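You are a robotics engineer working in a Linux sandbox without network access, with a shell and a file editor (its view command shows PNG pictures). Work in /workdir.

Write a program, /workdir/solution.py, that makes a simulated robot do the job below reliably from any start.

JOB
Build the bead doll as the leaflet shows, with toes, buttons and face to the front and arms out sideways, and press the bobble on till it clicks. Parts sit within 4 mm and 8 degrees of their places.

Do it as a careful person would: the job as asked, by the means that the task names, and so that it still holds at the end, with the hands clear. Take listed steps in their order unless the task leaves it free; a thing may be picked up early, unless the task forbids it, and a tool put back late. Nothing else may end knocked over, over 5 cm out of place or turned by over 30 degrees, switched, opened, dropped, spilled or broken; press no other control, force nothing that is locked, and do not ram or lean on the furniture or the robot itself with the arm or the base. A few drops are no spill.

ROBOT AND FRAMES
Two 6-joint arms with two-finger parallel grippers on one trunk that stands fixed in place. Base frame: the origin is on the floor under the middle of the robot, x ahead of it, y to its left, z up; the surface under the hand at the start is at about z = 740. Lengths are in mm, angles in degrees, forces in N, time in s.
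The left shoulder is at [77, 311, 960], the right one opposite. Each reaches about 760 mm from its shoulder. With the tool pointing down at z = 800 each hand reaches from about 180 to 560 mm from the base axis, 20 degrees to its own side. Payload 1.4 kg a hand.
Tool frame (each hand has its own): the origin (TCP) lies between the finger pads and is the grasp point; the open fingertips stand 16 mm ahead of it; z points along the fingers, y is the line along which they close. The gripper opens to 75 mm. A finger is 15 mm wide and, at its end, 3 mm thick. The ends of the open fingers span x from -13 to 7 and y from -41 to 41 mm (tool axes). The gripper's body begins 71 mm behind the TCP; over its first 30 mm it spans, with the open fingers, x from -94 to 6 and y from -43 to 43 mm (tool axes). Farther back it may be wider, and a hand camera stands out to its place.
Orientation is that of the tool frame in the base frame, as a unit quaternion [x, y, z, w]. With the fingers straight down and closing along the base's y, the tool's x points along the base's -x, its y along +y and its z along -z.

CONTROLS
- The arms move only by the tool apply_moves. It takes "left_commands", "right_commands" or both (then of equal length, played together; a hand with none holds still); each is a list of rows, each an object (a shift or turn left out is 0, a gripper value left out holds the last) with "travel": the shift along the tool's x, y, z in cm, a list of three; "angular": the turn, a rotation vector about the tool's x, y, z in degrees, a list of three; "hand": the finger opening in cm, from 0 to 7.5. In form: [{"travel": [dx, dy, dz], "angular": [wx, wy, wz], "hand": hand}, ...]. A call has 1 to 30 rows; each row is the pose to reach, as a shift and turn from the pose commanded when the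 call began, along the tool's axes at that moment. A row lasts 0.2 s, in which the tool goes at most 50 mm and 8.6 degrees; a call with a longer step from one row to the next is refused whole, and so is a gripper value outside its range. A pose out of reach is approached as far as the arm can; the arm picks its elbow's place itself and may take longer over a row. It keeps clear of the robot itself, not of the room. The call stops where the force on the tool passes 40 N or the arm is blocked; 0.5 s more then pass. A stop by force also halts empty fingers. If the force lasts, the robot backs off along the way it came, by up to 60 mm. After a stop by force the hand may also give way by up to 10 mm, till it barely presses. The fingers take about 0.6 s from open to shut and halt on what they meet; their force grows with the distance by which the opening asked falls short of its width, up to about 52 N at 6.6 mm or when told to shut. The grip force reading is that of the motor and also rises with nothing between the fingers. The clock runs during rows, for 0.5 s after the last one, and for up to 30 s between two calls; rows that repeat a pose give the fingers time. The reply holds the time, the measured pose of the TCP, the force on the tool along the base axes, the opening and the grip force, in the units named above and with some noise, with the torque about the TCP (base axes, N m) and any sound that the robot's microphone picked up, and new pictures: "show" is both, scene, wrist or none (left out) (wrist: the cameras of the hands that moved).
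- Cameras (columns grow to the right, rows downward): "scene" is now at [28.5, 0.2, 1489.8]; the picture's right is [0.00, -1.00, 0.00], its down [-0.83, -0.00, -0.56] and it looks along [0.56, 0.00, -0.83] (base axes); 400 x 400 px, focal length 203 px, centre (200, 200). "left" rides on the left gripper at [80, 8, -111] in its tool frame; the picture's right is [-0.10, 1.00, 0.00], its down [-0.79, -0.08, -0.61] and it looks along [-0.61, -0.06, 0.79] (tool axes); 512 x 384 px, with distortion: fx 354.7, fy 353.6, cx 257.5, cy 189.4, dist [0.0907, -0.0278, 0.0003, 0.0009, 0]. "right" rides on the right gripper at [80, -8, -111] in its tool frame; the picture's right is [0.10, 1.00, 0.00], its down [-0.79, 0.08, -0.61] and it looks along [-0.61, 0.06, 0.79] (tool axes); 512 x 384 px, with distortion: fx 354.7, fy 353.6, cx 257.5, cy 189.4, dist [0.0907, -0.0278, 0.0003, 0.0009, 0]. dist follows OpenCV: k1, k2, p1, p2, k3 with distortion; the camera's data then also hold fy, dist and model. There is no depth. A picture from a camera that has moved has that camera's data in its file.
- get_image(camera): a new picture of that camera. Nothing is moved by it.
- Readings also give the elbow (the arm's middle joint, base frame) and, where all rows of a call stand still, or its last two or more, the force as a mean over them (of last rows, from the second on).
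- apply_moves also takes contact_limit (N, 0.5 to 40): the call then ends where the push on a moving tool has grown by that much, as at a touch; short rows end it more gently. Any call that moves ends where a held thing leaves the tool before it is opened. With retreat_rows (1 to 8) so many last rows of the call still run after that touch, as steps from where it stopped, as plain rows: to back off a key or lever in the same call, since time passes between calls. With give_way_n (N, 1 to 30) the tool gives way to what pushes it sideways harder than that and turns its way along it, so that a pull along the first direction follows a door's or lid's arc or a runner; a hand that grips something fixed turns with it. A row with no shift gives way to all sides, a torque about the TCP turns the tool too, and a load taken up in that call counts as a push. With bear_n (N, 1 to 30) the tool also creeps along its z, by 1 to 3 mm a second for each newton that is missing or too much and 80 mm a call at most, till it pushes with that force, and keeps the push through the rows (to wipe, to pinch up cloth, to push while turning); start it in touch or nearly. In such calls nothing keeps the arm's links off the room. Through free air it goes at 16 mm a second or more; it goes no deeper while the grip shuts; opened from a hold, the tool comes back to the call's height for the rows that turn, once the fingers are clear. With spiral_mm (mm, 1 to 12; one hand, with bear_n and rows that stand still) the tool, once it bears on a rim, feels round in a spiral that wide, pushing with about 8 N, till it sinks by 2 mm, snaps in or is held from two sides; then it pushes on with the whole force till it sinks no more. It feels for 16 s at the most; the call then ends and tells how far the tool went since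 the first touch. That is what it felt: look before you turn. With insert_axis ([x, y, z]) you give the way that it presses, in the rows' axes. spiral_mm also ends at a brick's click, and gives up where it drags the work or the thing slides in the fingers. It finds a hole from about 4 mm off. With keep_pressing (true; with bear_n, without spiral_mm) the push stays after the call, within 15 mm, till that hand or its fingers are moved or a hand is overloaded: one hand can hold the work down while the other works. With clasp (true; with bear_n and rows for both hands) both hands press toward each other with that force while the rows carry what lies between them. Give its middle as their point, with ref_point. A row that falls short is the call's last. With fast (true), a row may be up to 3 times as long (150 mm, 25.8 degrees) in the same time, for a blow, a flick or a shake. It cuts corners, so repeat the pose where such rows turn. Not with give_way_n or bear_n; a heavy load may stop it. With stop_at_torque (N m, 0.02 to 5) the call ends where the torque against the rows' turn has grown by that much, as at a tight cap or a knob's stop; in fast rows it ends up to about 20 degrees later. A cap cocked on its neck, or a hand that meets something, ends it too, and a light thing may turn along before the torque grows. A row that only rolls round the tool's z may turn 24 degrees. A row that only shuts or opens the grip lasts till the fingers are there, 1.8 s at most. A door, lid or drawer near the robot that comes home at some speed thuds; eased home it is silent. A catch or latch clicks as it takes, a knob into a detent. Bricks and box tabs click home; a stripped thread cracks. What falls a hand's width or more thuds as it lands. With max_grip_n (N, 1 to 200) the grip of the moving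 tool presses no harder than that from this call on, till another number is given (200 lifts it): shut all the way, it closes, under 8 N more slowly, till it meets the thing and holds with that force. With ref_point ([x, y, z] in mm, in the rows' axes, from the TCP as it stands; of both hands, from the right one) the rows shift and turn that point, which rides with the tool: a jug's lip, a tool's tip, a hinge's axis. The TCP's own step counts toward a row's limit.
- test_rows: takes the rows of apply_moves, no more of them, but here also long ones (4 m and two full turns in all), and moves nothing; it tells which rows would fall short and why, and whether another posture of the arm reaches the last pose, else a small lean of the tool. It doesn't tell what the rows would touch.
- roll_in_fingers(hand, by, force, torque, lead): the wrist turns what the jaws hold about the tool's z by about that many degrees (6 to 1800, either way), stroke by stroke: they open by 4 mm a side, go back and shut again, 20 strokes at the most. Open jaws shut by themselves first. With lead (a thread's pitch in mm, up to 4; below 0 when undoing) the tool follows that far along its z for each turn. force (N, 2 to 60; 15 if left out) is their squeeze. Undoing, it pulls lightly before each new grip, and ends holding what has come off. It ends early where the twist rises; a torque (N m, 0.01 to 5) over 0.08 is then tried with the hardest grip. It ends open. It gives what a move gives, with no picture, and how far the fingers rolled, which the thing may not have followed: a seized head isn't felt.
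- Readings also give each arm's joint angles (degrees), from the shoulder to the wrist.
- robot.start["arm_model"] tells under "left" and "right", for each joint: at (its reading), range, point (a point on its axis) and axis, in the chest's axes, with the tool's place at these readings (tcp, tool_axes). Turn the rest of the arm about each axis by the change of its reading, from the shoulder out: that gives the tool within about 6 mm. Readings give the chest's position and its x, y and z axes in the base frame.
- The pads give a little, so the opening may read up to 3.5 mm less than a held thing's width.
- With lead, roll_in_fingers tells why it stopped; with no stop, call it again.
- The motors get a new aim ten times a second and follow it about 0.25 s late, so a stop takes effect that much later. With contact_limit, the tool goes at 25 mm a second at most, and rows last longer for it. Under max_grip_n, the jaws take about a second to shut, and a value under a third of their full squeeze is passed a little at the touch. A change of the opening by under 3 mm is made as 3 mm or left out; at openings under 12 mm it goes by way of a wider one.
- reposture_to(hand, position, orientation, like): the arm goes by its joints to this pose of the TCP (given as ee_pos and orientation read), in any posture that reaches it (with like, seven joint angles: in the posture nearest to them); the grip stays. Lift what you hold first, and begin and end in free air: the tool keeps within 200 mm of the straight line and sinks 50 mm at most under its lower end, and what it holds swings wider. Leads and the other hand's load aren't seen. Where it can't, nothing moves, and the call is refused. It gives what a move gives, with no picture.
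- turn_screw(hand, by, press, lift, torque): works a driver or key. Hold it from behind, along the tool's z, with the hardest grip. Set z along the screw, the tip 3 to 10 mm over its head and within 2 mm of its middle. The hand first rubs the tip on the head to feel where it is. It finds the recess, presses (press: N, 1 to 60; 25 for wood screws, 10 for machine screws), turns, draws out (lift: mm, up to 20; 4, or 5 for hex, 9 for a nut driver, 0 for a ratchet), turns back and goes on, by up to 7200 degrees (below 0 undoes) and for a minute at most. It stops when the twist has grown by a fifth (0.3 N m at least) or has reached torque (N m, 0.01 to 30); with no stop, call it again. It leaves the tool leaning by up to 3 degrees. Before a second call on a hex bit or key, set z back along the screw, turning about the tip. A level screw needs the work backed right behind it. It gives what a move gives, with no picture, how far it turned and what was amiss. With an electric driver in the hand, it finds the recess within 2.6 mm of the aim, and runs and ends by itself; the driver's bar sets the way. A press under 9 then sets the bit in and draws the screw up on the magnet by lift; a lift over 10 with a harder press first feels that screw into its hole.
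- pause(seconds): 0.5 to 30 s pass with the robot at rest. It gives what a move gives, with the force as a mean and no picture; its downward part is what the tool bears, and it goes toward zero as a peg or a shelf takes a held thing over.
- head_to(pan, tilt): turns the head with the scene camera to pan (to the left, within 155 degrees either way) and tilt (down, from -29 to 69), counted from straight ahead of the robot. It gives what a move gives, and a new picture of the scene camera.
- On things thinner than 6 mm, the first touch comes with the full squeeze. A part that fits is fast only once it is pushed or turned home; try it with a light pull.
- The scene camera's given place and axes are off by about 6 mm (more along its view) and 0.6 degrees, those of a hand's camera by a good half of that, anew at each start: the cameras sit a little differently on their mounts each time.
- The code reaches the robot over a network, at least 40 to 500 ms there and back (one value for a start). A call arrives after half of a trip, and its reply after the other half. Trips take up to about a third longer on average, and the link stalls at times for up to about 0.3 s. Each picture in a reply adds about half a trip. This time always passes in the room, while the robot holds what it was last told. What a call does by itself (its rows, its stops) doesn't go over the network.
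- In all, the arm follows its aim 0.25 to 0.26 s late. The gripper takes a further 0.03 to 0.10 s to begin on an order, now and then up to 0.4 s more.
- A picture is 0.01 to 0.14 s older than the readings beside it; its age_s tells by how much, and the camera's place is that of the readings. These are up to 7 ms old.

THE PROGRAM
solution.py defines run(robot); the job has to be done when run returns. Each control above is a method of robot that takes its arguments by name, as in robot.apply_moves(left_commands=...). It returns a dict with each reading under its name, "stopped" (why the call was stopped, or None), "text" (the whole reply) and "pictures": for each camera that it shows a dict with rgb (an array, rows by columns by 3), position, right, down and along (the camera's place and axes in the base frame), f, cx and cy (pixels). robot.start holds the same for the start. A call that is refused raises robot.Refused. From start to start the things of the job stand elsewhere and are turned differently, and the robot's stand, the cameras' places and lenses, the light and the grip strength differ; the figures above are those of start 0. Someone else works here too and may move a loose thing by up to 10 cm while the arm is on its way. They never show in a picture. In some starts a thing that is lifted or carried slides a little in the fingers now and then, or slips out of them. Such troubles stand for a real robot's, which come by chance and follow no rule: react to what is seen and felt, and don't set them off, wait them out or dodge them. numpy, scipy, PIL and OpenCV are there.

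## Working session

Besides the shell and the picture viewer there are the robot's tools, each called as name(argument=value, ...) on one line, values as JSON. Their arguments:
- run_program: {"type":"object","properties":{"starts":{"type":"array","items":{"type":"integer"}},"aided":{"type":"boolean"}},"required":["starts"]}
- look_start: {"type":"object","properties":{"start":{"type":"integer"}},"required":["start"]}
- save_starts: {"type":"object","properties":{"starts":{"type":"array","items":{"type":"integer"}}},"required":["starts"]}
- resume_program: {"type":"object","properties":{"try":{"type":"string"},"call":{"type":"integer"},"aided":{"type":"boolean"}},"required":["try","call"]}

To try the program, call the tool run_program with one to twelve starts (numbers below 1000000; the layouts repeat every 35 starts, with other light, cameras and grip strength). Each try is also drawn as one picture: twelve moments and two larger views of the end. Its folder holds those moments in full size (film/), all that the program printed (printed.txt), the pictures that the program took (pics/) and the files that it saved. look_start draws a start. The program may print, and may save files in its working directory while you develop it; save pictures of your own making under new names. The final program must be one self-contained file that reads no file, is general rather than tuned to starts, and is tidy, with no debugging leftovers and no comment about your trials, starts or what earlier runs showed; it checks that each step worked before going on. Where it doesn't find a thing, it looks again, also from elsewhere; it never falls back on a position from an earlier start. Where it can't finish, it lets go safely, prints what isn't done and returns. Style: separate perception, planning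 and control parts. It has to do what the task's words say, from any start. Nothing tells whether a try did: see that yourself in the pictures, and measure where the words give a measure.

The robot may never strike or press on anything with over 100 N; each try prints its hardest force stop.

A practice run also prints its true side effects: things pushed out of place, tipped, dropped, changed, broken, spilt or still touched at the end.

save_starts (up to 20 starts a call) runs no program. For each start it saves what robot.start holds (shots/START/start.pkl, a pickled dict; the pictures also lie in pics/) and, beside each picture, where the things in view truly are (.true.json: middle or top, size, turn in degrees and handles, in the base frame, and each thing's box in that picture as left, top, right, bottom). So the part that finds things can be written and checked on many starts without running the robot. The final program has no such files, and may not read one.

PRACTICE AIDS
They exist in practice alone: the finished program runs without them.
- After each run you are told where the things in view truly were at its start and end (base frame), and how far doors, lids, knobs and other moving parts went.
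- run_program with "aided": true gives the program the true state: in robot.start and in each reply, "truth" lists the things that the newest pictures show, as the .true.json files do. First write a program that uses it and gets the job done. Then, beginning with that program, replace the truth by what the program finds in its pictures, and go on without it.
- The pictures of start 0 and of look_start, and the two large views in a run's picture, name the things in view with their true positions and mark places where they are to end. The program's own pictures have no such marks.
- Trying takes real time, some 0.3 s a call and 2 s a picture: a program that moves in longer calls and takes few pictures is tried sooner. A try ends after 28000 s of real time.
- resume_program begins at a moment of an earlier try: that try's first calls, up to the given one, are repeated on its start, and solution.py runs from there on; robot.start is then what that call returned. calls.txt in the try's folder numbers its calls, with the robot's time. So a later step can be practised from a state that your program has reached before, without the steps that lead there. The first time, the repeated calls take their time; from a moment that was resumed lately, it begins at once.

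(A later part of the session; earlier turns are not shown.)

```bash
cd /workdir; cat src/planning.py
```

```text
from world import *
from scipy.spatial import cKDTree
from scipy.spatial.distance import cdist
import heapq
# ---- begin
# ======================================================================================
# Planning, part 1: free space and ways through it. The robot is a set of balls (x, y, z, radius).
# ======================================================================================
def balls(points, radius):
    points = np.reshape(points, (-1, 3))
    return np.c_[points, np.full(len(points), radius)]


def thinned(points, spacing):
    return points[np.unique(np.round(points / spacing), axis=0, return_index=True)[1]]


@lru_cache(None)
def finger_balls():
    tip, root = finger_shape(0)[2:]
    return np.vstack([balls(thinned(tip.skin(2.5), 1.8), 0.8), balls(thinned(root.skin(4.5), 4.5), 1.6)])


def hand_balls(side, opening, fine=True):
    camera, half = np.array(CAMERA_BOX[side]), opening / 2
    body = [balls([(-44, 0, z) for z in range(-110, -200, -22)], 36), balls(camera, 22),
            balls(np.linspace((-10, 0, -122), camera, 5), 16)]
    if not fine:
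        return np.vstack([*body, *[balls([(x, sign * (half + y), z) for sign in (-1, 1)], radius) for x, y, z, radius in
                                   ((-5, 2, 2, 17), (-18, 8, -28, 30), (-15, 12, -68, 32), (-70, 12, -70, 34))]])
    finger = finger_balls() + [0, half, 0, 0]
    palm = [(x, y, -77) for x in np.linspace(-88, 0, 9) for y in np.linspace(-half - 19, half + 19, 9)]
    return np.vstack([finger, finger * [1, -1, 1, 1], balls(palm, 13), *body])


def link_balls(arm, q):
    """Balls along the arm, from the foot of its shoulder to the wrist."""
    _, points, axes = arm.chain.forward(q + arm.bend(q))
    foot, shoulder, elbow, knuckle = np.moveaxis(points[..., :4, :], -2, 0)
    wrist, swing = apply(arm.chain.pose(q + arm.bend(q)), np.array([[-44, 0, -166.3]]))[..., 0, :], axes[..., 4, :]
    centres = [foot - 50 * Z, foot, *np.linspace(shoulder, elbow, 7), *np.linspace(elbow, knuckle, 7)[1:],
               (knuckle + wrist) / 2 + 45 * swing, wrist + 60 * swing, wrist]
    return apply(arm.base(), np.stack(centres, -2)), np.array([62] * 3 + [46] * 6 + [42] * 6 + [38] * 3)


class Space:
    """What one arm has to keep clear of: the parts, the furniture, and the robot itself."""

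    AROUND = turn(Z, np.arange(0.0, 360.0, 10.0))[:, :2, 0]
    # The links of one arm keep this much farther from the other arm than their balls tell.
    BERTH = np.r_[np.full(15, 24.0), 12, 12, 12]

    def __init__(self, world, side, without=(), other_posture=None):
        self.side, self.arm = side, world.arms[side]
        standing = [body for body in world.bodies if body.holder != side and body not in without]
        self.tree = cKDTree(np.vstack([np.zeros(3), *[apply(world.pose_of(body), skin_points(body.kind))
                                                      for body in standing]]))
        corners = [world.pose_of(body)[:2, 3] for body in world.bodies] + [(60, 300), (60, -300), (420, 0)]
        self.extent = (np.array(corners) @ self.AROUND.T).max(0)
        other = world.arms[opposite(side)]
        q = other.q if other_posture is None else other_posture
        hand, (links, radii) = hand_balls(opposite(side), other.opening, False), link_balls(other, q)
        self.other = np.vstack([apply(other.tool(q), hand[:, :3]), links]), np.r_[hand[:, 3], radii + self.BERTH]

    def room_gaps(self, points, radii):
        """Clearance to what is not modelled: the leaflet leans back behind the parts, and the robot's stand is near."""
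        x, y, z = np.moveaxis(points, -1, 0)
        outside = (points[..., :2] @ self.AROUND.T - self.extent).max(-1)
        leaflet = np.maximum(0.84 * (75 + 0.65 * (z - TABLE) - outside), z - 1040)
        plate = np.hypot(np.maximum(x - 159, 0), np.maximum(np.abs(z - 826) - 30, 0))
        under = np.hypot(np.maximum(x - 115, 0), np.maximum(z - 826, 0))
        stand = np.minimum(np.minimum(plate, under), np.maximum(x - 50, np.abs(y) - 130)) - radii
        return np.minimum(leaflet - radii, np.maximum(stand - 10, stand / 5)).min(-1)

    def limbs(self, q, opening):
        """For each posture: the centres of the balls of the hand and then of the arm, and their radii."""
        hand, (links, radii) = hand_balls(self.side, opening, False), link_balls(self.arm, q)
        return apply(self.arm.tool(q), hand[:, :3]), hand[:, 3], links, radii

    def apart(self, q, opening):
        """For each posture: the clearance to the other arm."""
        hand, hand_radii, links, radii = self.limbs(q, opening)
        radii = np.r_[hand_radii, (radii + self.BERTH)[8:]]
        return self.between(np.concatenate([hand, links[:, 8:]], 1), radii, *self.other)

    def gaps(self, q, opening, load=None, reach=16.0):
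        """For each posture: the clearance of the arm and its load to the parts, up to reach, and to the table."""
        fine, (hand, hand_radii, links, link_radii) = hand_balls(self.side, opening), self.limbs(q, opening)
        if load is not None:
            fine = np.vstack([fine, balls(apply(load.place, thinned(skin_points(load.kind), 4.0)), 1.5)])
        body, radii = np.concatenate([hand, links[:, 8:]], 1), np.r_[hand_radii, link_radii[8:]]
        gaps = np.minimum(self.room_gaps(body, radii), self.apart(q, opening) - 12)
        own = np.linalg.norm(hand[:, :, None] - links[:, None, :8], axis=-1) - hand_radii[:, None] - link_radii[:8]
        gaps = np.minimum(np.minimum(gaps, own.min((1, 2)) - 4), reach)
        points, small = apply(self.arm.tool(q), fine[:, :3]), fine[:, 3] < 5
        for group, sizes in ((points[:, small], fine[small, 3]), (points[:, ~small], fine[~small, 3] + 4),
                             (links[:, 8:], link_radii[8:] + 5)):
            live = gaps > 0
            distance = self.tree.query(group[live], distance_upper_bound=reach + sizes.max())[0]
            gaps[live] = np.minimum(gaps[live], (distance - sizes).min(1, initial=reach))
        low = np.hstack([points[..., 2] - (fine[:, 3] + 6) * ~small, links[..., 2] - link_radii]).min(1)
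        return gaps, low - TABLE

    @staticmethod
    def between(points, radii, others, other_radii):
        distance = cdist(points.reshape(-1, 3), others).reshape(len(points), -1, len(others))
        return (distance - radii[:, None] - other_radii).min((1, 2))


class Route:
    """The search for a way from one posture to another through free air. The clearance has to grow with the
    distance from both ends, once that is more than narrow. Away from the ends the way keeps to a height."""

    def __init__(self, space, ends, opening, load, narrow, height):
        self.space, self.arm, self.ends, self.opening, self.load = space, space.arm, np.array(ends), opening, load
        self.narrow, self.height, self.chance = narrow, height, np.random.default_rng(0)
        self.end_gaps, self.tools = self.gaps(self.ends), self.arm.tool(self.ends)

    @staticmethod
    def length(a, b):
        return np.linalg.norm((a - b) * [7, 8, 6, 4, 3, 1.5], axis=-1)

    def gaps(self, q):
        return np.minimum(*self.space.gaps(q, self.opening, self.load, 25.0))

    def high(self, q):
        at, tips = self.arm.tool(q)[:, :3, 3], self.tools[:, :3, 3]
        ramps = tips[:, 2] - 12 + 0.7 * np.maximum(cdist(at[:, :2], tips[:, :2]) - 25, 0)
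        return at[:, 2] > np.minimum(ramps.min(1), TABLE + self.height)

    def needed(self, q):
        beyond = np.maximum(self.length(q[:, None], self.ends) - self.narrow, 0)
        return np.minimum(20, (self.end_gaps - 2 + 0.05 * beyond).min(1))

    def free(self, a, b):
        way = np.linspace(b, a, int(self.length(a, b) / 14) + 2)
        return self.high(way).all() and all((self.gaps(way[k::4]) >= self.needed(way[k::4])).all()
                                            for k in range(min(4, len(way))))

    def over(self):
        """A way by one or two postures above the ends, or None."""
        backs = unit(np.cross(Z, self.tools[:, :3, 1]))
        nodes, room = self.arm.posture(np.vstack([shifted(self.tools, Z * up + backs * back) for back in (0, 60)
                                                  for up in (0, 45, 90, 135, 180) if up or back]))
        nodes, known = np.vstack([self.ends, nodes[(room > 2) & self.high(nodes) & (self.gaps(nodes) > 20)]]), {}
        lengths = self.length(nodes[:, None], nodes)
        totals = lengths[0, 2:, None] + 0.8 * lengths[2:, 2:] + lengths[1, 2:]
        for a, b in np.array(np.unravel_index(totals.ravel().argsort(), totals.shape)).T + 2:
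            edges = [(0, a), (1, b), (a, b)][:2 + (a != b)]
            if all(known.get(edge, True) for edge in edges):
                for edge in edges:
                    known[edge] = edge in known or self.free(*nodes[list(edge)])
                    if not known[edge]:
                        break
                else:
                    return [nodes[a], nodes[b], self.ends[1]][int(a == b):]

    def grown(self, rounds):
        """A way by two random trees that grow towards each other, or None."""
        def nearest(tree, q):
            return tree[self.length(np.array([branch[-1] for branch in tree]), q).argmin()]

        trees = [[[end]] for end in self.ends]
        for count in range(rounds):
            own, other = trees[count % 2], trees[1 - count % 2]
            aside = self.chance.uniform(0.3, 1.8) * self.chance.normal([0, -12, -12, 0, 0, 0], [12, 12, 14, 20, 20, 20])
            target = own[0][0] + self.chance.uniform(-0.2, 1.0) * (other[0][0] - own[0][0]) + aside
            target = np.clip(target, self.arm.chain.low + 10, self.arm.chain.high - 6)
            branch = nearest(own, target)
            share = min(1, self.chance.uniform(40, 260) / self.length(target, branch[-1]))
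            step = branch[-1] + share * (target - branch[-1])
            if self.free(branch[-1], step):
                own.append([*branch, step])
                meeting = nearest(other, step)
                if self.free(step, meeting[-1]):
                    return self.shortened((own[-1] + meeting[::-1])[::1 - count % 2 * 2])

    def shortened(self, way):
        if len(way) < 3:
            return way[1:]
        skip = next((k for k in range(len(way) - 1, 1, -1) if self.free(way[0], way[k])), 1)
        return [way[skip], *self.shortened(way[skip:])]

    def solve(self, rounds):
        return [self.ends[1]] if self.free(*self.ends) else self.over() or self.grown(rounds)


def viewpoints(world, side, other_posture, targets, across=None, facing=None, near=190.0):
    """Postures from which a hand's camera sees some points well, each with a cost. The line of sight is to be
    at right angles to across, or opposite to facing, if these are given."""
    arm, space, middle = world.arms[side], Space(world, side, (), other_posture), targets.mean(0)
    grid = np.meshgrid(np.arange(0, 360, 15.0), [-30, -15, 0, 15, 30, 45, 60], [22.0, 33.0], [-18.0, 0.0, 18.0],
                       near + np.array([0, 35, 70, 110, 160]))
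    heading, pitch, ahead, aside, distance = (values.ravel() for values in grid)
    axes = tool_axes(heading, pitch)
    sight = (axes @ turn(Y, -ahead) @ turn(X, aside))[:, :, 2]
    cameras = middle - distance[:, None] * sight
    q, room = arm.posture(pose(cameras - axes @ arm.mount()[:3, 3], axes))
    cost = (distance / 100 + np.abs(aside) / 60 + ((sight[:, 2] + 0.5) / 0.35) ** 2 + np.clip(12 - room, 0, 12) / 12
            + np.linalg.norm(q - arm.q, axis=1) / 400)
    if across is not None:
        cost += 3 * (unit(sight[:, :2]) @ unit(across[:2])) ** 2
    if facing is not None:
        cost += 3 * (1 + unit(sight[:, :2]) @ unit(facing[:2]))
    usable = np.flatnonzero((room > 4) & ((ahead < 30) | (aside == 0)))
    usable = usable[np.argsort(cost[usable])][:400]
    other = world.arms[opposite(side)]
    screens = [(other.tool(other_posture), finger_shape(round(other.opening)) + palm_shape(round(other.opening)))]
    screens += [(pose(), [STAND])]
    screens += [(body.place, bulk(body.kind)) for body in world.bodies
                if not body.holder and 45 < np.linalg.norm(body.place[:3, 3] - middle) < 130]
    found = []
    for batch in np.array_split(usable, len(usable) // 40 + 1):
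        for k in batch[np.minimum(*space.gaps(q[batch], OPEN)) > 14] if len(batch) else ():
            offsets = targets - cameras[k]
            hit = cast([(shifted(place, -cameras[k]), solids) for place, solids in screens], unit(offsets))[0]
            hidden = np.mean(hit < np.linalg.norm(offsets, axis=1) - 3)
            found.append((cost[k] + 5 * hidden + max(0, 60 - space.apart(q[k][None], OPEN)[0]) / 15, k))
        if len(found) > 25:
            break
    return [(cost, side, q[k]) for cost, k in sorted(found)[:4]]


# ======================================================================================
# Planning, part 2: grips, and the fewest moves that bring a part to where it belongs
# ======================================================================================
PAD = np.array([0.0, 0.0, 10.5])
AZIMUTHS = np.arange(0.0, 360.0, 10.0)

# A way to grip: the point between the pads, the width there, the height under which the fingertips may not go,
# how far the fingers may close off the part's x (or y), a lean of the axis that is gripped round, how far the
# fingers stay back, and a cost.
Hold = namedtuple("Hold", "centre width floor off_x off_y lean back cost", defaults=(0, 180, -1, 0, 0, 0))
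HOLDS = {
    "shoe": [Hold((0, 0, 8), 20.4, 0, 20), Hold((0, -9.7, 6), 39.8, 0, -1, 0, cost=6.0),
             Hold((0, 0, 8), 21.0, 0, 40, cost=8.0)],
    "stocking": [Hold((0, 0, 24), 18), Hold((0, 0, 11), 18, cost=3.0), Hold((0, 0, 33), 18, cost=3.0)],
    "skirt": [Hold((0, 0, 100), 5.8), Hold((0, 0, 125), 5.8, cost=0.4)],
    "flounce": [Hold((0, 0, 4), 49.7)],
    "sash": [Hold((0, 0, 4), 28.4)],
    "bodice": [Hold((0, 0, 25), 30.8, 0, -1, 50)],
    "arm": [Hold((0, 0, 7.4), 19.2, -9, -1, 40), Hold((0, 0, 7.4), 14.8, -99, 0, lean=90, back=1, cost=1.5),
            Hold((0, 0, 7.4), 17.2, -99, 30, lean=90, back=1, cost=6.0),
            Hold((3, 0, 7.4), 25.5, 0, 40, cost=9.0),
            Hold((18, 0, -15.6), 8.4, -99, lean=-9.3, back=2, cost=1.5),
            Hold((18.9, 0, -21), 8.4, -99, lean=-9.3, back=2, cost=1.5),
            Hold((18.2, 0, -17), 8.4, -99, 20, lean=-9.3, back=4.5, cost=5.0)],
    "ruff": [Hold((0, 0, 4), 41)],
    "head": [Hold((0, 0, 15.8), 38)],
    "wig": [Hold((0, 0, 13), 45.8, 0, 20), Hold((0, 0, 22), 43.0, 16, cost=14.0)],
    "hat": [Hold((0, 0, 10), 29.6, 3), Hold((0, 0, 1), 54, -9, cost=6.0)],
    "bobble": [Hold((0, 0, 8.5), 19.4)],
}


class Grips:
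    """Poses of the tool in a part's frame, by column (a hold and a pitch) and azimuth."""

    def __init__(self, kind, pitches):
        tools, self.widths, costs = [], [], []
        tree, top = cKDTree(skin_points(kind)), skin_points(kind)[:, 2].max()
        for hold in HOLDS[kind]:
            off_x = np.abs(AZIMUTHS % 180 - 90)
            allowed = (off_x <= hold.off_x) | (90 - off_x <= hold.off_y)
            hand = hand_balls("left", hold.width + 9)
            for pitch in pitches:
                tool = pose(hold.centre, turn(Y, hold.lean) @ tool_axes(AZIMUTHS, pitch)) @ pose(-PAD - hold.back * Z)
                tips = apply(tool[0], np.array([(x, 0, FINGER[0][0]) for x in FINGER[0][1:3]]))[:, 2]
                tool = shifted(tool, Z * max(0, hold.floor + 1.8 - tips.min()) * (-45 < pitch < 75))
                tool = shifted(tool, Z * min(0, top - 1.8 - tips.max()) * (not -135 < pitch < 135))
                gaps = (tree.query(apply(tool, hand[:, :3]), distance_upper_bound=45)[0] - hand[:, 3]).min(1)
                tools.append(tool)
                self.widths.append(hold.width)
                costs.append(np.where(allowed & (gaps > 1.0), hold.cost + 2 / np.maximum(gaps, 0.1) - 0.5, np.inf))
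        self.tools, self.costs = np.array(tools), np.array(costs)


@lru_cache(None)
def grips(kind, all_round):
    pitches = np.arange(-180.0, 180.0, 10.0) if all_round else np.arange(-30.0, 71.0, 10.0)
    return Grips(kind, np.r_[pitches, 45, 55, 57.5])


class Stop:
    """A pose in which a part can be let go. It is reached straight down from rise, and may drop the last bit.
    A peg is given as the part that it belongs to and the height of its tip."""

    def __init__(self, place, rise=35.0, cost=0.0, drop=0.0, peg=None):
        self.place, self.rise, self.cost, self.drop, self.peg = place, rise, cost, drop, peg

    def shares_peg(self, other):
        return bool(self.peg and other.peg and self.peg[0] is other.peg[0]
                    and np.linalg.norm(self.place[:2, 3] - other.place[:2, 3]) < 13)


Grasp = namedtuple("Grasp", "cost side grip width")
# A move ends at a stop, or in the air where the other hand takes the part with its own grasp.
Move = namedtuple("Move", "cost grasp place stop drop taker", defaults=(None, 0.0, None))


class Journey:
    """The search for the cheapest sequence of moves of a part, by either hand, by way of stops."""

    LEG = 6.0

    def __init__(self, world, body, start, goals, parking):
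        self.world, self.body, self.round = world, body, not KINDS[body.kind].period
        self.spaces = [Space(world, side, [body], parking[opposite(side)]) for side in SIDES]
        table = grips(body.kind, body.fallen or body.kind == "arm")
        self.tools, self.widths, self.grip_costs = table.tools, np.array(table.widths), table.costs
        if body.holder:
            self.tools = np.vstack([self.tools, (upright((0, 0, 0), AZIMUTHS) @ inverse(body.place))[None]])
            self.widths = np.r_[self.widths, body.width]
            self.grip_costs = np.vstack([self.grip_costs, np.where((AZIMUTHS == 0) | self.round, 0, np.inf)])
        # An arm that is held askew by its limb binds on a peg.
        self.skews = (self.tools[..., 0, 1] / 0.55) ** 4 * (self.widths[:, None] < 9) * (body.kind == "arm")
        self.start, self.goals = start, goals
        self.stops, self.costs, self.drops, self.checked = [], {}, {}, {}
        self.add([start] * bool(start) + goals)

    def add(self, stops):
        """Cost of each grip of each hand at these stops, as far as reach and earlier trouble go."""
        for stop in stops:
            tools = stop.place @ self.tools
            costs = np.full((2, *self.grip_costs.shape), np.inf)
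            likely = np.isfinite(self.grip_costs) & (tools[..., 2, 2] < 0.05) & (np.abs(tools[..., 2, 1]) < 0.45)
            tools = tools[likely]
            pitch = np.degrees(np.arctan2(-tools[:, 2, 0], -tools[:, 2, 2]))
            for k, space in enumerate(self.spaces):
                room = space.arm.posture(np.array([shifted(tools, Z * h) for h in (0, stop.rise + 8)]))[1].min(0)
                cost = (self.grip_costs[likely] + ((pitch - 25) / 55) ** 2) / 2 + 8 / np.maximum(room, 1)
                cost += self.skews[likely] * (4.0 if stop is self.start else 2.0) * bool(stop.peg)
                for side, tool in self.body.troubles:
                    alike = np.abs((tools - tool)[:, :3] * [1, 1, 1, 0.008]).max((1, 2)) < 0.4
                    cost += 3.0 * alike * (side == space.side)
                costs[k][likely] = np.where(room > (2.5 if self.body.holder else 4), cost, np.inf)
            self.stops.append(stop)
            self.costs[stop], self.drops[stop] = costs, np.zeros(costs.shape)
            self.checked[stop] = ~np.isfinite(costs)

    def check(self, stop, side, column):
        """Add the cost of tight room, for all azimuths of one column."""
        space, picked = self.spaces[side], (side, column, ~self.checked[stop][side, column])
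        tools = (stop.place @ self.tools[column])[picked[2]]
        short = [2.0, 4.0] * bool(self.body.holder)
        heights = np.r_[0, short, np.arange(12, stop.drop + 1, 12.0), max(stop.drop + min(stop.rise, 20), 4)]
        q = space.arm.posture(np.vstack([shifted(tools, Z * height) for height in heights]))[0]
        gaps, table = np.reshape(space.gaps(q, self.widths[column] + 4, reach=10.0), (2, len(heights), -1))
        gaps = np.minimum.accumulate(np.where(table > 0.6, gaps, -1)[::-1])[::-1][:-1]
        falls = (heights * np.where(heights < 5, 1.2, 0.04))[:-1, None]
        extra = np.where(gaps > (-0.5 if self.body.holder else 0.7), 4 / np.maximum(gaps, 0.25) + falls, np.inf)
        self.costs[stop][picked] += extra.min(0)
        self.drops[stop][picked] = heights[extra.argmin(0)]
        self.checked[stop][side, column] = True

    def exact(self, stop):
        for side, column in np.argwhere(~self.checked[stop].all(-1)):
            self.check(stop, side, column)
        return self.costs[stop]

    def cheapest(self):
        """The best way by the costs known so far, as (stop, index of the grip) for each taking and leaving."""
        full = np.array([self.costs[stop] for stop in self.stops])
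        costs = (full.min(-1, keepdims=True) if self.round else full).reshape(len(self.stops), -1)
        own = np.array([stop.cost for stop in self.stops])
        remaining, onward = np.where([stop in self.goals for stop in self.stops], own, np.inf), {}
        for _ in range(5 if len(self.stops) > len(self.goals) + 1 - bool(self.body.holder) else 0):
            arriving = costs + remaining[:, None]
            leaving = costs + arriving.min(0) + self.LEG + own[:, None]
            for k in np.flatnonzero(leaving.min(1) < remaining - 1e-6):
                if self.stops[k] not in (self.start, *self.goals):
                    remaining[k], onward[k] = leaving[k].min(), leaving[k].argmin()
        arriving = costs + remaining[:, None]
        shape = (*full.shape[1:3], 1 if self.round else len(AZIMUTHS))
        if self.start:
            grip = (costs[0] + arriving.min(0)).argmin()
            total, visits = costs[0, grip] + arriving[:, grip].min(), [(0, grip)]
        else:
            grip = np.ravel_multi_index((SIDES.index(self.body.holder), shape[1] - 1, 0), shape)
            total, visits = arriving[:, grip].min(), []
        while np.isfinite(total):
            k = arriving[:, grip].argmin()
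            visits.append((k, grip))
            if k not in onward:
                break
            grip = onward[k]
            visits.append((k, grip))
        indices = [(self.stops[k], *np.unravel_index(grip, shape)) for k, grip in visits]
        return total, [(stop, (side, column, self.costs[stop][side, column].argmin() if self.round else azimuth))
                       for stop, side, column, azimuth in indices]

    def solve(self):
        """The first move of the best way, or None."""
        while True:
            total, visits = self.cheapest()
            if not np.isfinite(total):
                return None
            unchecked = [(stop, index) for stop, index in visits if not self.checked[stop][index]]
            for stop, index in unchecked:
                if not self.checked[stop][index]:
                    self.check(stop, *index[:2])
            if not unchecked:
                break
        (_, taken), (stop, left) = visits[0], visits[bool(self.start)]
        grip = self.tools[taken[1:]] if self.start else inverse(self.body.place)
        place = stop.place @ self.tools[left[1:]] @ inverse(grip)
        return Move(total, Grasp(0.0, SIDES[left[0]], grip, self.widths[left[1]]), place, stop, self.drops[stop][left])


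@lru_cache(None)
def swept_hand(width):
    """A hand that opens from a width to let a part go: a tree of its fingers' points, and its larger balls."""
    finger = thinned(finger_balls()[finger_balls()[:, 2] > -40, :3], 3.0)
    points = [(finger + Y * (width + slack) / 2) * [1, sign, 1] for sign in (-1, 1) for slack in (0, Relay.SLACK)]
    large = np.vstack([hand_balls(side, width + Relay.SLACK, False) for side in SIDES])
    return cKDTree(np.vstack(points)), large[large[:, 2] < -50]


class Relay:
    """The search for a way to pass a part from hand to hand, as often as needed, between taking and leaving it."""

    SLACK, STAND_OFF, PASS = 16.0, 72.0, 5.5

    def __init__(self, journey):
        self.journey, self.world, self.body = journey, journey.world, journey.body
        self.chance = np.random.default_rng(len(self.body.troubles))

    def some(self, costs, count):
        """So many cheap grasps for each hand, with some variety."""
        grasps = []
        for side, table in zip(SIDES, costs):
            order = (table + self.chance.uniform(0, 2.5, table.shape)).argsort(None)[:count]
            grasps += [Grasp(table[k], side, self.journey.tools[k], self.journey.widths[k[0]])
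                       for k in zip(*np.unravel_index(order, table.shape)) if np.isfinite(table[k])]
        return grasps

    def crowding(self, a, b):
        """The cost of the tight room between two hands that hold the part at once."""
        relative = inverse(a.grip) @ b.grip
        (tree, large), (other_tree, other_large) = swept_hand(a.width), swept_hand(b.width)
        if Space.between(apply(relative, other_large[:, :3])[None], other_large[:, 3], large[:, :3], large[:, 3]) < 15:
            return np.inf
        hand, other = (hand_balls(grasp.side, grasp.width + self.SLACK, False) for grasp in (a, b))
        back = pose(-self.STAND_OFF * Z)
        for apart in (relative @ back, inverse(back) @ relative):
            if Space.between(apply(apart, other[:, :3])[None], other[:, 3], hand[:, :3], hand[:, 3]) < 21:
                return np.inf
        gap = min(tree.query(apply(relative, other_tree.data), distance_upper_bound=14)[0].min(), 14) - 1
        return 14 / gap + relative[2, 2] / 2 - 0.5 if gap > 3 else np.inf

    def meeting(self, a, b):
        """A pose of the part in which both hands get at it with room to spare, or None."""
        places = pose(self.chance.uniform((280, -140, 880), (480, 220, 1100), (6000, 3)),
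                      Rotation.from_quat(self.chance.normal(size=(6000, 4))).as_matrix())
        places = places[np.linalg.norm(places[:, :2, 3] - self.world.of_kind("plinth")[0].place[:2, 3], axis=1) > 100]
        q, room = zip(*[self.world.arms[grasp.side].posture(places @ grasp.grip @ pose(-back * Z))
                        for grasp in (a, b) for back in (0, self.STAND_OFF)])
        room = np.min(room, 0)
        for k in np.argsort(places[:, 2, 3] / 25 - np.minimum(room, 22))[:25]:
            ways = [Space(self.world, grasp.side, [self.body], other[k]).gaps(own[k][None], grasp.width + self.SLACK)
                    for grasp, own, other in ((a, q[1], q[2]), (b, q[3], q[0])) if room[k] > 8]
            if ways and np.min(ways) > 7:
                return places[k]

    def grasps(self):
        """Grasps to take the part with, to pass it on with, and to leave it with."""
        journey, body = self.journey, self.body
        known = slice(None, -1 if body.holder else None)
        if body.holder:
            takes = [Grasp(0.0, body.holder, inverse(body.place), body.width)]
        else:
            takes = self.some(journey.exact(journey.start), 30)
        ends = np.min([journey.exact(goal)[:, known] for goal in journey.goals], 0)
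        leaves = self.some(ends.min(-1, keepdims=True) + 0 * AZIMUTHS if journey.round else ends, 60)
        middles = []
        for width in np.unique(journey.widths[known]):
            costs = np.where(journey.widths[known, None] == width, journey.grip_costs[known] / 2, np.inf)
            middles += self.some([costs] * 2, 45)
        return takes, middles, leaves

    def cheapest(self, nodes, takes, leaves, links):
        """The cheapest chain of grasps by their numbers, and its cost. Links are costed only when it matters."""
        sides, axes = np.array([node.side for node in nodes]), np.array([node.grip[:3, 2] for node in nodes])
        ahead = np.full(len(nodes), self.PASS + min(nodes[k].cost for k in leaves))
        ahead[leaves], settled = 0, set()
        queue = sorted((nodes[k].cost + ahead[k], True, (k,)) for k in takes)
        while queue:
            total, costed, chain = heapq.heappop(queue)
            last, link = chain[-1], chain[-2:]
            if last in settled or not np.isfinite(total):
                continue
            if not costed:
                if link not in links:
                    links[link] = self.crowding(*(nodes[k] for k in link))
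                heapq.heappush(queue, (total + links[link], True, chain))
            elif last in leaves:
                return total, chain
            else:
                settled.add(last)
                for k in np.flatnonzero((sides != sides[last]) & (axes @ axes[last] < 0.15)):
                    if k not in takes:
                        onward = total - ahead[last] + self.PASS + nodes[k].cost + ahead[k]
                        heapq.heappush(queue, (onward, False, (*chain, k)))
        return np.inf, ()

    def solve(self):
        """The first move of the cheapest chain of grasps in which the hands can meet, or None."""
        takes, middles, leaves = self.grasps()
        nodes, links, places = [*takes, *middles, *leaves], {}, {}
        for _ in range(50 if takes and leaves else 0):
            total, chain = self.cheapest(nodes, range(len(takes)), range(len(nodes) - len(leaves), len(nodes)), links)
            if not chain:
                return None
            for link in zip(chain, chain[1:]):
                if link not in places:
                    places[link] = self.meeting(*(nodes[k] for k in link))
                if places[link] is None:
                    links[link] = np.inf
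                    break
            else:
                return Move(total, nodes[chain[0]], places[chain[:2]], taker=nodes[chain[1]])
```

```bash
cd /workdir; cat src/doll.py src/geometry.py
```

```text
from planning import *
# ---- begin
# ======================================================================================
# Planning, part 3: where the parts belong, and where they may be put down on the way
# ======================================================================================
# The leaflet's steps: the part, the part whose peg it goes on, its place there, and the height of the peg's tip.
Step = namedtuple("Step", "kind support sideways height tip")
STEPS = [Step("shoe", "plinth", 15, 16.0, 85), Step("stocking", "plinth", 15, 31.0, 85),
         Step("skirt", "plinth", 0, 66.7, 85), Step("flounce", "skirt", 0, 40.2, 175),
         Step("sash", "skirt", 0, 55.2, 175), Step("bodice", "skirt", 0, 64.2, 175),
         Step("arm", "bodice", 27, 19.8, 34.1), Step("ruff", "skirt", 0, 100.0, 175),
         Step("head", "skirt", 0, 107.5, 175), Step("wig", "skirt", 0, 113.2, 175),
         Step("hat", "skirt", 0, 146.8, 175), Step("bobble", "skirt", 0, 164.5, 175)]
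STEP_OF = {step.kind: step for step in STEPS}
# How far up in a hollow part its hole begins.
MOUTHS = {"wig": 26.0}
HOVER = 22.0


class Doll:
    def __init__(self, world):
        self.world, self.clicked = world, False
        self.plinth = world.of_kind("plinth")[0]
        if self.plinth.place[0, 1] < 0:
            world.spin(self.plinth, 180.0, 2.0)
        self.plinth.mounted = True
        on_table = [body.place[:2, 3] for body in world.bodies] + [(300, 0), (400, -50), (400, 100)]
        self.table_top = ConvexHull(on_table).equations

    @property
    def parts(self):
        return [self.plinth] + [body for body in self.world.bodies if body.mounted and body is not self.plinth]

    @property
    def front(self):
        return -self.plinth.place[:3, 1]

    def seats(self, kind):
        """The places for a kind of part, each as a stop."""
        step = STEP_OF[kind]
        support = self.world.of_kind(step.support)[0]
        to_front = wrap(yaw_of(self.plinth.place) - yaw_of(support.place))
        free_fall = 0 if KINDS[kind].period or kind == "bobble" else 60
        places = [upright((sign * step.sideways, 0, step.height), to_front + 180.0 * (kind == "arm" and sign < 0))
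                  for sign in ((-1, 1) if step.sideways else (0,))]
        tip = step.tip - step.height
        return [Stop(support.place @ place, tip + HOVER, drop=free_fall, peg=(support, tip)) for place in places]

    def misfit(self, body):
        """How far a part is from the nearest of its seats: sideways, upwards and in yaw."""
        offset = min((inverse(seat.place) @ self.world.pose_of(body) for seat in self.seats(body.kind)),
                     key=lambda offset: np.linalg.norm(offset[:2, 3]))
        period = KINDS[body.kind].period
        yaw = (yaw_of(offset) + body.front + period / 2) % period - period / 2 if period else 0.0
        return np.hypot(*offset[:2, 3]), offset[2, 3], yaw

    def sits(self, body, height=4.0, angle=8.0):
        if not body.mounted or (body.kind == "bobble" and not self.clicked):
            return False
        _, above, yaw = self.misfit(body)
        return abs(above) < height and abs(yaw) < angle

    def next_kind(self):
        """The first kind in the leaflet's order that wants work. A covered part is set right less readily."""
        for number, step in enumerate(STEPS):
            covered = {part.kind for part in self.parts} & {later.kind for later in STEPS[number + 1:]} - {"arm"}
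            bodies = self.world.of_kind(step.kind)
            wanting = [body for body in bodies if not body.mounted
                       or (body.corrections < 4 and not self.sits(body, *((3.6, 6.0) if covered else (2.8, 4.0))))]
            wanting.sort(key=lambda body: (not body.holder, not body.mounted, body.misses, -body.urgency))
            if wanting or len(bodies) < KINDS[step.kind].count:
                return step.kind, wanting
        return None, []

    def undone(self):
        return [kind for kind in STEP_OF if sum(map(self.sits, self.world.of_kind(kind))) < KINDS[kind].count]

    def goals(self, body):
        """The seats that no other part has taken, for each way round that the part may sit."""
        taken = [other.place[:2, 3] for other in self.world.of_kind(body.kind) if other.mounted and other is not body]
        turns = (0.0, 180.0) if KINDS[body.kind].period == 180 else (0.0,)
        return [Stop(seat.place @ upright((0, 0, 0), angle - body.front), seat.rise, drop=seat.drop, peg=seat.peg)
                for seat in self.seats(body.kind) if all(np.linalg.norm(seat.place[:2, 3] - at) > 10 for at in taken)
                for angle in turns]

    def own_seats(self, body):
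        """The goals on the peg that a part is on already."""
        return [goal for goal in self.goals(body) if goal.shares_peg(self.departure(body))]

    def haunts(self, kind):
        """Poses on the doll's pegs in which a part that was let go over them may have come to rest."""
        if not any(body.mounted for body in self.world.of_kind(STEP_OF[kind].support if kind in STEP_OF else None)):
            return []
        yaws = np.arange(0.0, 360.0, 30.0) if kind in SHAPED else [0.0]
        return [seat.place @ upright((0, 0, height), yaw) for seat in self.seats(kind)
                for height in np.arange(0, seat.peg[1], 7.0) for yaw in (yaws if height < 10 else [0.0])]

    def departure(self, body):
        """A part's present pose as a stop, with the height it must be lifted to come off a peg."""
        place, leeway = self.world.pose_of(body), 12.0 if body.mounted or (body.holder and body.pegged) else 4.5
        pegs = [(self.plinth, (0,) if body.kind == "skirt" else (-15, 15), 85)]
        for kind, sideways, tip in (("rest", (-26, 26), 65), ("bodice", (-27, 27), 34.1), ("skirt", (0,), 175)):
            pegs += [(support, sideways, tip) for support in self.world.of_kind(kind) if support is not body]
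        for support, sideways, tip in pegs:
            x, y, z = (inverse(self.world.pose_of(support)) @ place)[:3, 3]
            threaded = 5 < z < tip - MOUTHS.get(body.kind, 0) - 3 and tilt_of(place) < 25
            if threaded and np.hypot(np.abs(x - np.array(sideways)).min(), y) < leeway:
                return Stop(place, tip - z + HOVER, peg=(support, tip - z))
        return Stop(place)

    def adopt(self, body):
        """A part that was found anew belongs to the doll if it is on one of the pegs that are meant for it."""
        if body.kind in STEP_OF and any(support.mounted for support in self.world.of_kind(STEP_OF[body.kind].support)):
            body.mounted = any(self.departure(body).shares_peg(seat) for seat in self.seats(body.kind))

    def follow_plinth(self, before):
        """The plinth was found at a new place, and what stands on it has gone along."""
        self.plinth.mounted, off = True, wrap(yaw_of(before) - yaw_of(self.plinth.place))
        self.world.spin(self.plinth, *((180.0 * (abs(off) > 90), 2.0) if self.plinth.faced else (off, 10.0)))
        self.plinth.faced = True
        for body in self.parts[1:]:
            body.place, body.misses = self.plinth.place @ inverse(before) @ body.place, 0
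        self.world.loosen(self.parts, spread_of(2, 0.02, 0.02, 5))

    def grasped(self, body, side, centre, width):
        """The fingers have closed on a part, and have pushed that point of it to their middle."""
        body.aloft, body.pegged = bool(body.holder), body.mounted
        if body.holder:
            self.world.transfer(body, None)
        tool, before = self.world.arms[side].tool(), body.place
        spread = spread_of(1.0, 0.5, 4.0, 8.0) if body.fallen and not body.aloft else spread_of(0.4, 0.3, 0.6, 3.5)
        self.world.loosen([body], spread, pose(apply(body.place, centre[None])[0]))
        self.world.transfer(body, side)
        self.world.loosen([body], np.diag([0, 3.0, 0, 1.0, 0, 1.0]) ** 2, tool @ pose(PAD))
        self.world.constrain(lambda place: apply(place, centre[None])[0, 1:2], [body], [0.3])
        if body.pegged and body.kind == "arm":
            self.world.constrain(lambda place: (tool @ place - before)[:2, 3], [body], [0.7, 0.7])
        body.mounted, body.width = False, width

    def carried(self, body, slip):
        """A held part may have slid between the pads."""
        spread = np.diag([1.0, 0.1, 1.0, 0.3, 1.5, 0.5]) ** 2 * slip ** 2
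        self.world.loosen([body], spread, self.world.arms[body.holder].tool() @ pose(PAD))

    def dropped(self, body):
        self.world.put(body, upright((*self.world.pose_of(body)[:2, 3], TABLE)), spread_of(1, 1, 1, 1))
        body.misses = 3

    def released(self, body, support, relative):
        """A part has been let go, and has sunk to its place on a peg or on the table."""
        world = self.world
        world.transfer(body, None)
        body.fallen = bool(tilt_of(body.place) > 25 or (body.kind == "arm" and not support))
        body.mounted, body.sought = bool(support and support.mounted), False
        world.loosen([body], spread_of(2.0, 30.0, 2.0 if body.fallen else max(2.0, tilt_of(body.place)), 2.5))
        if support:
            self.rocked()
            relative = relative @ pose(axes=turn(Y, 3.5 * (body.kind == "arm")))
            world.constrain(lambda own, base: step_between(base @ relative, own)[:5],
                            [body, support], [0.5, 0.5, 1.5, 1.0, 1.2])
            for arm in [part for part in self.parts if part.kind == "arm" and body.kind == "bodice"]:
                world.loosen([arm], spread_of(0, 0, 0, 15), body.place)
                world.constrain(lambda own, base: (inverse(base) @ own)[1:2, 3], [arm, body], [0.7])
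        else:
            self.landed(body, relative if body.fallen else pose(TABLE * Z))
            world.loosen([body], spread_of(4, 0, 0, 8) * body.fallen)

    def landed(self, body, like):
        """A part rests on the table, as high and as tilted as this pose."""
        self.world.constrain(lambda own: np.r_[own[2, 3] - like[2, 3], (own[2, :3] - like[2, :3])[:2] * 57],
                             [body], [2, 8, 8] if body.fallen else [0.15, 0.15, 0.15])

    def rocked(self):
        """Work on the doll may have shifted it, leant its spindle, and turned its beads."""
        self.world.loosen(self.parts, spread_of(0.8, 0.02, 0.02, 0.3))
        upper = [part for part in self.parts if part.kind not in ("plinth", "shoe", "stocking")]
        torso = [part for part in upper if part.kind in ("bodice", "arm")]
        for group, spread in ((upper, spread_of(0.3, 0.1, 0.5, 0.5)), (torso, spread_of(0, 0, 0, 2.5))):
            if group:
                self.world.loosen(group, spread, self.world.of_kind("skirt")[0].place)
        for part in self.parts[1:]:
            self.world.loosen([part], spread_of(0.15, 0.05, 0.2, 1.0), part.place)
            part.votes, part.examined = 0.3 * part.votes, False

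    def spots(self, body, count=5):
        """Free places on the table, spread over where the hands reach well."""
        grid = np.stack(np.meshgrid(np.arange(230.0, 600.0, 15.0), np.arange(-260.0, 400.0, 15.0)), -1).reshape(-1, 2)
        grid = grid[(grid @ self.table_top[:, :2].T + self.table_top[:, 2]).max(1) < -5]
        others = [apply(other.place, skin_points(other.kind))[:, :2] for other in self.world.bodies
                  if other is not body and not other.holder]
        room = cKDTree(np.vstack(others)).query(grid)[0] - np.linalg.norm(skin_points(body.kind)[:, :2], axis=1).max()
        room = np.minimum(room, np.linalg.norm(grid - self.plinth.place[:2, 3], axis=1) - 100)
        merit, spots = np.where(room > 8, np.minimum(room, 40) - np.abs(grid[:, 0] - 370) / 12, -np.inf), []
        while len(spots) < count and np.isfinite(merit.max()):
            spots.append(grid[merit.argmax()])
            merit[np.linalg.norm(grid - spots[-1], axis=1) < 85] = -np.inf
        return spots

    def lay_bys(self, body):
        """Stops on the table where a part can be left and gripped anew. An arm cannot stand, and is laid down."""
        if body.kind == "arm":
            lying = pose(axes=body.lay if body.holder else body.place[:3, :3]) @ pose(-middle_of("arm"))
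            ways = [(shifted(lying, Z * (1 - apply(lying, skin_points("arm"))[:, 2].min())), 3.0)] * body.fallen
            ways += [(shifted(way, Z), 2.0) for way in attitudes("arm")[1:3]]
        else:
            ways = [(np.eye(4), 0.0)]
            ways += [(way, 2.0) for way in attitudes(body.kind)[1:] if body.fallen and 70 < tilt_of(way) < 110]
        return [Stop(upright((*spot, TABLE), yaw) @ way, cost=cost) for spot in self.spots(body) for way, cost in ways
                for yaw in (np.arange(0.0, 360.0, 30.0) if KINDS[body.kind].period or cost else [0.0])]

    def burden(self, body):
        """A fallen part that lies on this one, if there is any."""
        cloud = apply(body.place, skin_points(body.kind))
        for other in self.world.bodies:
            if other.fallen and other is not body and not (other.holder or other.misses or body.mounted):
                points = apply(other.place, skin_points(other.kind))
                if points[:, 2].mean() > cloud[:, 2].mean() and cKDTree(cloud[:, :2]).query(points[:, :2])[0].min() < 3:
                    return other

    def cover(self, body):
        """The topmost bead, if it keeps the fingers from the bodice, the head or the wig and can be taken off."""
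        top = max((part for part in self.parts if part.kind != "arm"), key=lambda part: part.place[2, 3])
        if body.kind in ("bodice", "head", "wig") and top is not body and top.kind != "bobble":
            return top

    def neighbour(self, body):
        """The nearest loose part that may be in the fingers' way, if there is any."""
        distances = {other: np.linalg.norm(other.place[:2, 3] - body.place[:2, 3]) for other in self.world.bodies
                     if other is not body and other.kind in STEP_OF and other.loose and not other.misses
                     and (other.fallen or other.kind != "arm")}
        return min((other for other in distances if distances[other] < 110), key=distances.get, default=None)

    def plan_aside(self, body, parking):
        """The move that puts a part down at a free place; at need just as it is held."""
        stops = [stop for stop in self.lay_bys(body)
                 if body.holder or np.linalg.norm(stop.place[:2, 3] - body.place[:2, 3]) > 60]
        if not body.holder:
            return Journey(self.world, body, self.departure(body), stops, parking).solve() if stops else None
        held = pose(axes=self.world.pose_of(body)[:3, :3])
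        held = shifted(held, Z * (1 - apply(held, skin_points(body.kind))[:, 2].min()))
        stops += [Stop(upright((*spot, TABLE), yaw) @ held, cost=20.0, drop=24.0)
                  for spot in self.spots(body) for yaw in np.arange(0.0, 360.0, 30.0)]
        return Journey(self.world, body, None, stops, parking).solve() if stops else None

    def allot(self, bodies, parking):
        """Give each of two parts the seat that makes their moves cheapest; the harder one is to go first."""
        moves = [[self.best_move(body, [goal], parking) for goal in self.goals(body)] for body in bodies]
        costs = np.array([[move.cost if move else 100.0 for move in row] for row in moves])
        crossed = int(costs[0, 1] + costs[1, 0] < costs[0, 0] + costs[1, 1])
        for number, body in enumerate(bodies):
            body.seat = number ^ crossed
            body.urgency = costs[number, body.seat] % 100

    def best_move(self, body, goals, parking):
        """The first move to one of some goals: directly if that is easy, else by lay-bys or from hand to hand."""
        journey = Journey(self.world, body, None if body.holder else self.departure(body), goals, parking)
        moves = [journey.solve()]
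        if (not moves[0] or moves[0].cost > Journey.LEG + 2) and body.kind != "arm":
            journey.add(self.lay_bys(body))
            moves.append(journey.solve())
        if not moves[-1] or moves[-1].cost > 2 * Journey.LEG + 2:
            moves.append(Relay(journey).solve())
        if not any(moves) and body.kind == "arm":
            journey.add(self.lay_bys(body))
            moves.append(journey.solve())
        return min(filter(None, moves), key=lambda move: move.cost, default=None)

    def plan(self, body, parking):
        """The next move of a part towards its seat. One that is on its peg already is turned or lowered there,
        and a head that hides its face is first stood on the table."""
        if body.kind == "head" and body.fallen and not body.faced:
            return self.best_move(body, [stop for stop in self.lay_bys(body) if not stop.cost], parking)
        goals = self.goals(body)
        own = [Stop(goal.place, 0.0, drop=goal.drop, peg=goal.peg) for goal in self.own_seats(body)]
        if own:
            journey = Journey(self.world, body, None if body.holder else Stop(body.place, 0.0), own, parking)
            if KINDS[body.kind].period == 360:
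                journey.add([Stop(own[0].place @ upright((0, 0, 0), yaw), 0.0, peg=own[0].peg)
                             for yaw in range(30, 360, 30)])
            return journey.solve()
        allotted = body.seat is not None and len(goals) == 2 and self.best_move(body, [goals[body.seat]], parking)
        return allotted or self.best_move(body, goals, parking)
import numpy as np
from scipy.spatial.transform import Rotation
def bearing(v): return np.degrees(np.arctan2(v[..., 1], v[..., 0]))
# ---- begin
# ======================================================================================
# Geometry: poses are 4 x 4 matrices, lengths in mm, angles in degrees
# ======================================================================================
X, Y, Z = np.eye(3)
SIDES = ("left", "right")


def opposite(side):
    return SIDES[side == SIDES[0]]


def unit(v):
    return v / np.linalg.norm(v, axis=-1, keepdims=True)


def wrap(angle):
    return (angle + 180.0) % 360.0 - 180.0


def skew(v):
    return np.cross(np.eye(3), np.asarray(v, float)[..., None, :])


def turn(axis, angle):
    """Rotation matrices about one unit axis."""
    k = skew(axis)
    a = np.radians(angle)[..., None, None]
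    return np.eye(3) + np.sin(a) * k + (1 - np.cos(a)) * (k @ k)


def rotation(vector):
    return Rotation.from_rotvec(np.array(vector, float), degrees=True).as_matrix()


def rotation_vector(matrix):
    return Rotation.from_matrix(matrix).as_rotvec(degrees=True)


def pose(position=(0, 0, 0), axes=np.eye(3)):
    position, axes = np.asarray(position, float), np.asarray(axes, float)
    out = np.zeros(np.broadcast_shapes(position.shape[:-1], axes.shape[:-2]) + (4, 4))
    out[..., :3, :3], out[..., :3, 3], out[..., 3, 3] = axes, position, 1
    return out


def inverse(t):
    axes = np.swapaxes(t[..., :3, :3], -1, -2)
    return pose(-(axes @ t[..., :3, 3:])[..., 0], axes)


def apply(t, points):
    return points @ np.swapaxes(t[..., :3, :3], -1, -2) + t[..., None, :3, 3]


def shifted(t, shift):
    return pose(t[..., :3, 3] + shift, t[..., :3, :3])


def nudged(t, step):
    """The pose after a shift and a turn, both along its own axes."""
    return t @ pose(step[..., :3], rotation(step[..., 3:]))


def step_between(a, b):
    """The inverse of nudged."""
    d = inverse(a) @ b
    return np.concatenate([d[..., :3, 3], rotation_vector(d[..., :3, :3])], -1)


def upright(position, yaw=0.0):
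    return pose(position, turn(Z, yaw))


def yaw_of(t):
    return np.degrees(np.arctan2(t[..., 1, 0] - t[..., 0, 1], t[..., 0, 0] + t[..., 1, 1]))


def tilt_of(t):
    return np.degrees(np.arccos(np.clip(t[..., 2, 2], -1, 1)))


def tool_axes(heading, pitch):
    """Fingers down, swung forward by pitch, with the hand's camera looking along heading."""
    return turn(Z, heading) @ turn(Y, 180.0 - np.asarray(pitch, float))


def signed_angle(a, b, axis):
    return np.degrees(np.arctan2(np.cross(a, b) @ axis, (a * b).sum(-1) - (a @ axis) * (b @ axis)))


class Chain:
    """Kinematics of one arm, for many postures at once."""

    JOINTS = [0, 1, 3, 4, 5, 6]
    MASSES = np.array([1.3, 1.0, 0.45, 0.4, 0.7])

    def __init__(self, start, side):
        model = start["arm_model"][side]
        chest = pose(start["chest position"], np.transpose(start["chest axes"]))
        self.home = np.array(model["at"])[self.JOINTS]
        self.low, self.high = np.array(model["range"])[self.JOINTS].T
        self.points = apply(chest, np.array(model["point"])[self.JOINTS])
        self.axes = unit(np.array(model["axis"])[self.JOINTS] @ chest[:3, :3].T)
        self.tool = chest @ pose(model["tcp"], rotation(rotation_vector(np.transpose(model["tool_axes"]))))
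        self.base = self.points[0]
        # An elbow that is nearly straight may fold the wrong way.
        self.low[2] = self.home[2] - signed_angle(*np.diff(self.points[1:4], axis=0), self.axes[1]) + 9
        self.wrist = self.points[5] + self.axes[5] * ((self.points[4] - self.points[5]) @ self.axes[5])

    def forward(self, q):
        """The tool's pose, and a point on each joint's axis and its direction."""
        q = np.asarray(q, float)
        frame, points, axes = np.eye(4), [], []
        for i, (point, axis) in enumerate(zip(self.points, self.axes)):
            r = turn(axis, q[..., i] - self.home[i])
            frame = frame @ pose(point - r @ point, r)
            points.append(frame[..., :3, :3] @ point + frame[..., :3, 3])
            axes.append(frame[..., :3, :3] @ axis)
        return frame @ self.tool, np.stack(points, -2), np.stack(axes, -2)

    def pose(self, q):
        return self.forward(q)[0]

    def jacobian(self, q, point=None):
        """Shift of a point that rides with the tool, and turn of the tool, for a degree of each joint."""
        tool, points, axes = self.forward(q)
        point = tool[:3, 3] if point is None else point
        return np.vstack([np.radians(np.cross(axes, point - points)).T, axes.T])

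    def load(self, q):
        """Rough torque of the arm's own weight on each joint."""
        tool, points, axes = self.forward(q)
        centres = np.concatenate([(points[..., 1:3, :] + points[..., 2:4, :]) / 2, points[..., 4:, :],
                                  apply(tool, np.array([[-45.0, 0, -85]]))], -2)
        carried = np.triu(np.tile(self.MASSES, (6, 1)), -1)
        moments = carried @ centres - carried.sum(1)[:, None] * points
        return 0.00981 * (axes[..., 1] * moments[..., 0] - axes[..., 0] * moments[..., 1])

    def solve(self, tool):
        """Joint angles for tool poses, and by how many degrees the elbow is from being stretched out."""
        yaw_axis, pitch_axis, swing_axis, roll_axis = self.axes[[0, 1, 4, 5]]
        motion = tool @ inverse(self.tool)
        wrist = motion[..., :3, :3] @ self.wrist + motion[..., :3, 3]
        yaw = signed_angle(self.wrist - self.base, wrist - self.base, yaw_axis)
        back = turn(yaw_axis, -yaw)
        rest = back @ motion[..., :3, :3]
        pointing = rest @ roll_axis
        sense = np.sign(np.cross(swing_axis, roll_axis) @ pitch_axis)
        swing = sense * np.degrees(np.arcsin(np.clip(pointing @ pitch_axis, -1, 1)) - np.arcsin(roll_axis @ pitch_axis))
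        pitch = signed_angle(roll_axis, pointing, pitch_axis)
        before_roll = turn(pitch_axis, pitch) @ turn(swing_axis, swing)
        roll = signed_angle(swing_axis, (np.swapaxes(before_roll, -1, -2) @ rest) @ swing_axis, roll_axis)
        reach = ((back @ (wrist - self.base)[..., None])[..., 0] + self.base - self.points[1]
                 - turn(pitch_axis, pitch) @ (self.wrist - self.points[3]))
        upper, fore = self.points[2] - self.points[1], self.points[3] - self.points[2]
        cosine = ((reach ** 2).sum(-1) - upper @ upper - fore @ fore) / (2 * np.sqrt(upper @ upper * (fore @ fore)))
        bend = np.degrees(np.arccos(np.clip(cosine, -1, 1)))
        elbow = bend - signed_angle(upper, fore, pitch_axis)
        shoulder = signed_angle(upper + turn(pitch_axis, elbow) @ fore, reach, pitch_axis)
        q = self.home + np.stack([yaw, shoulder, elbow, pitch - shoulder - elbow, swing, roll], -1)
        middle = (self.low + self.high) / 2
        return middle + wrap(q - middle), np.where(np.abs(cosine) < 1, bend - 12, -90.0)

    def room(self, q):
        """By how many degrees the joints keep off their limits."""
        return np.minimum(q - self.low, self.high - q).min(-1)
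```

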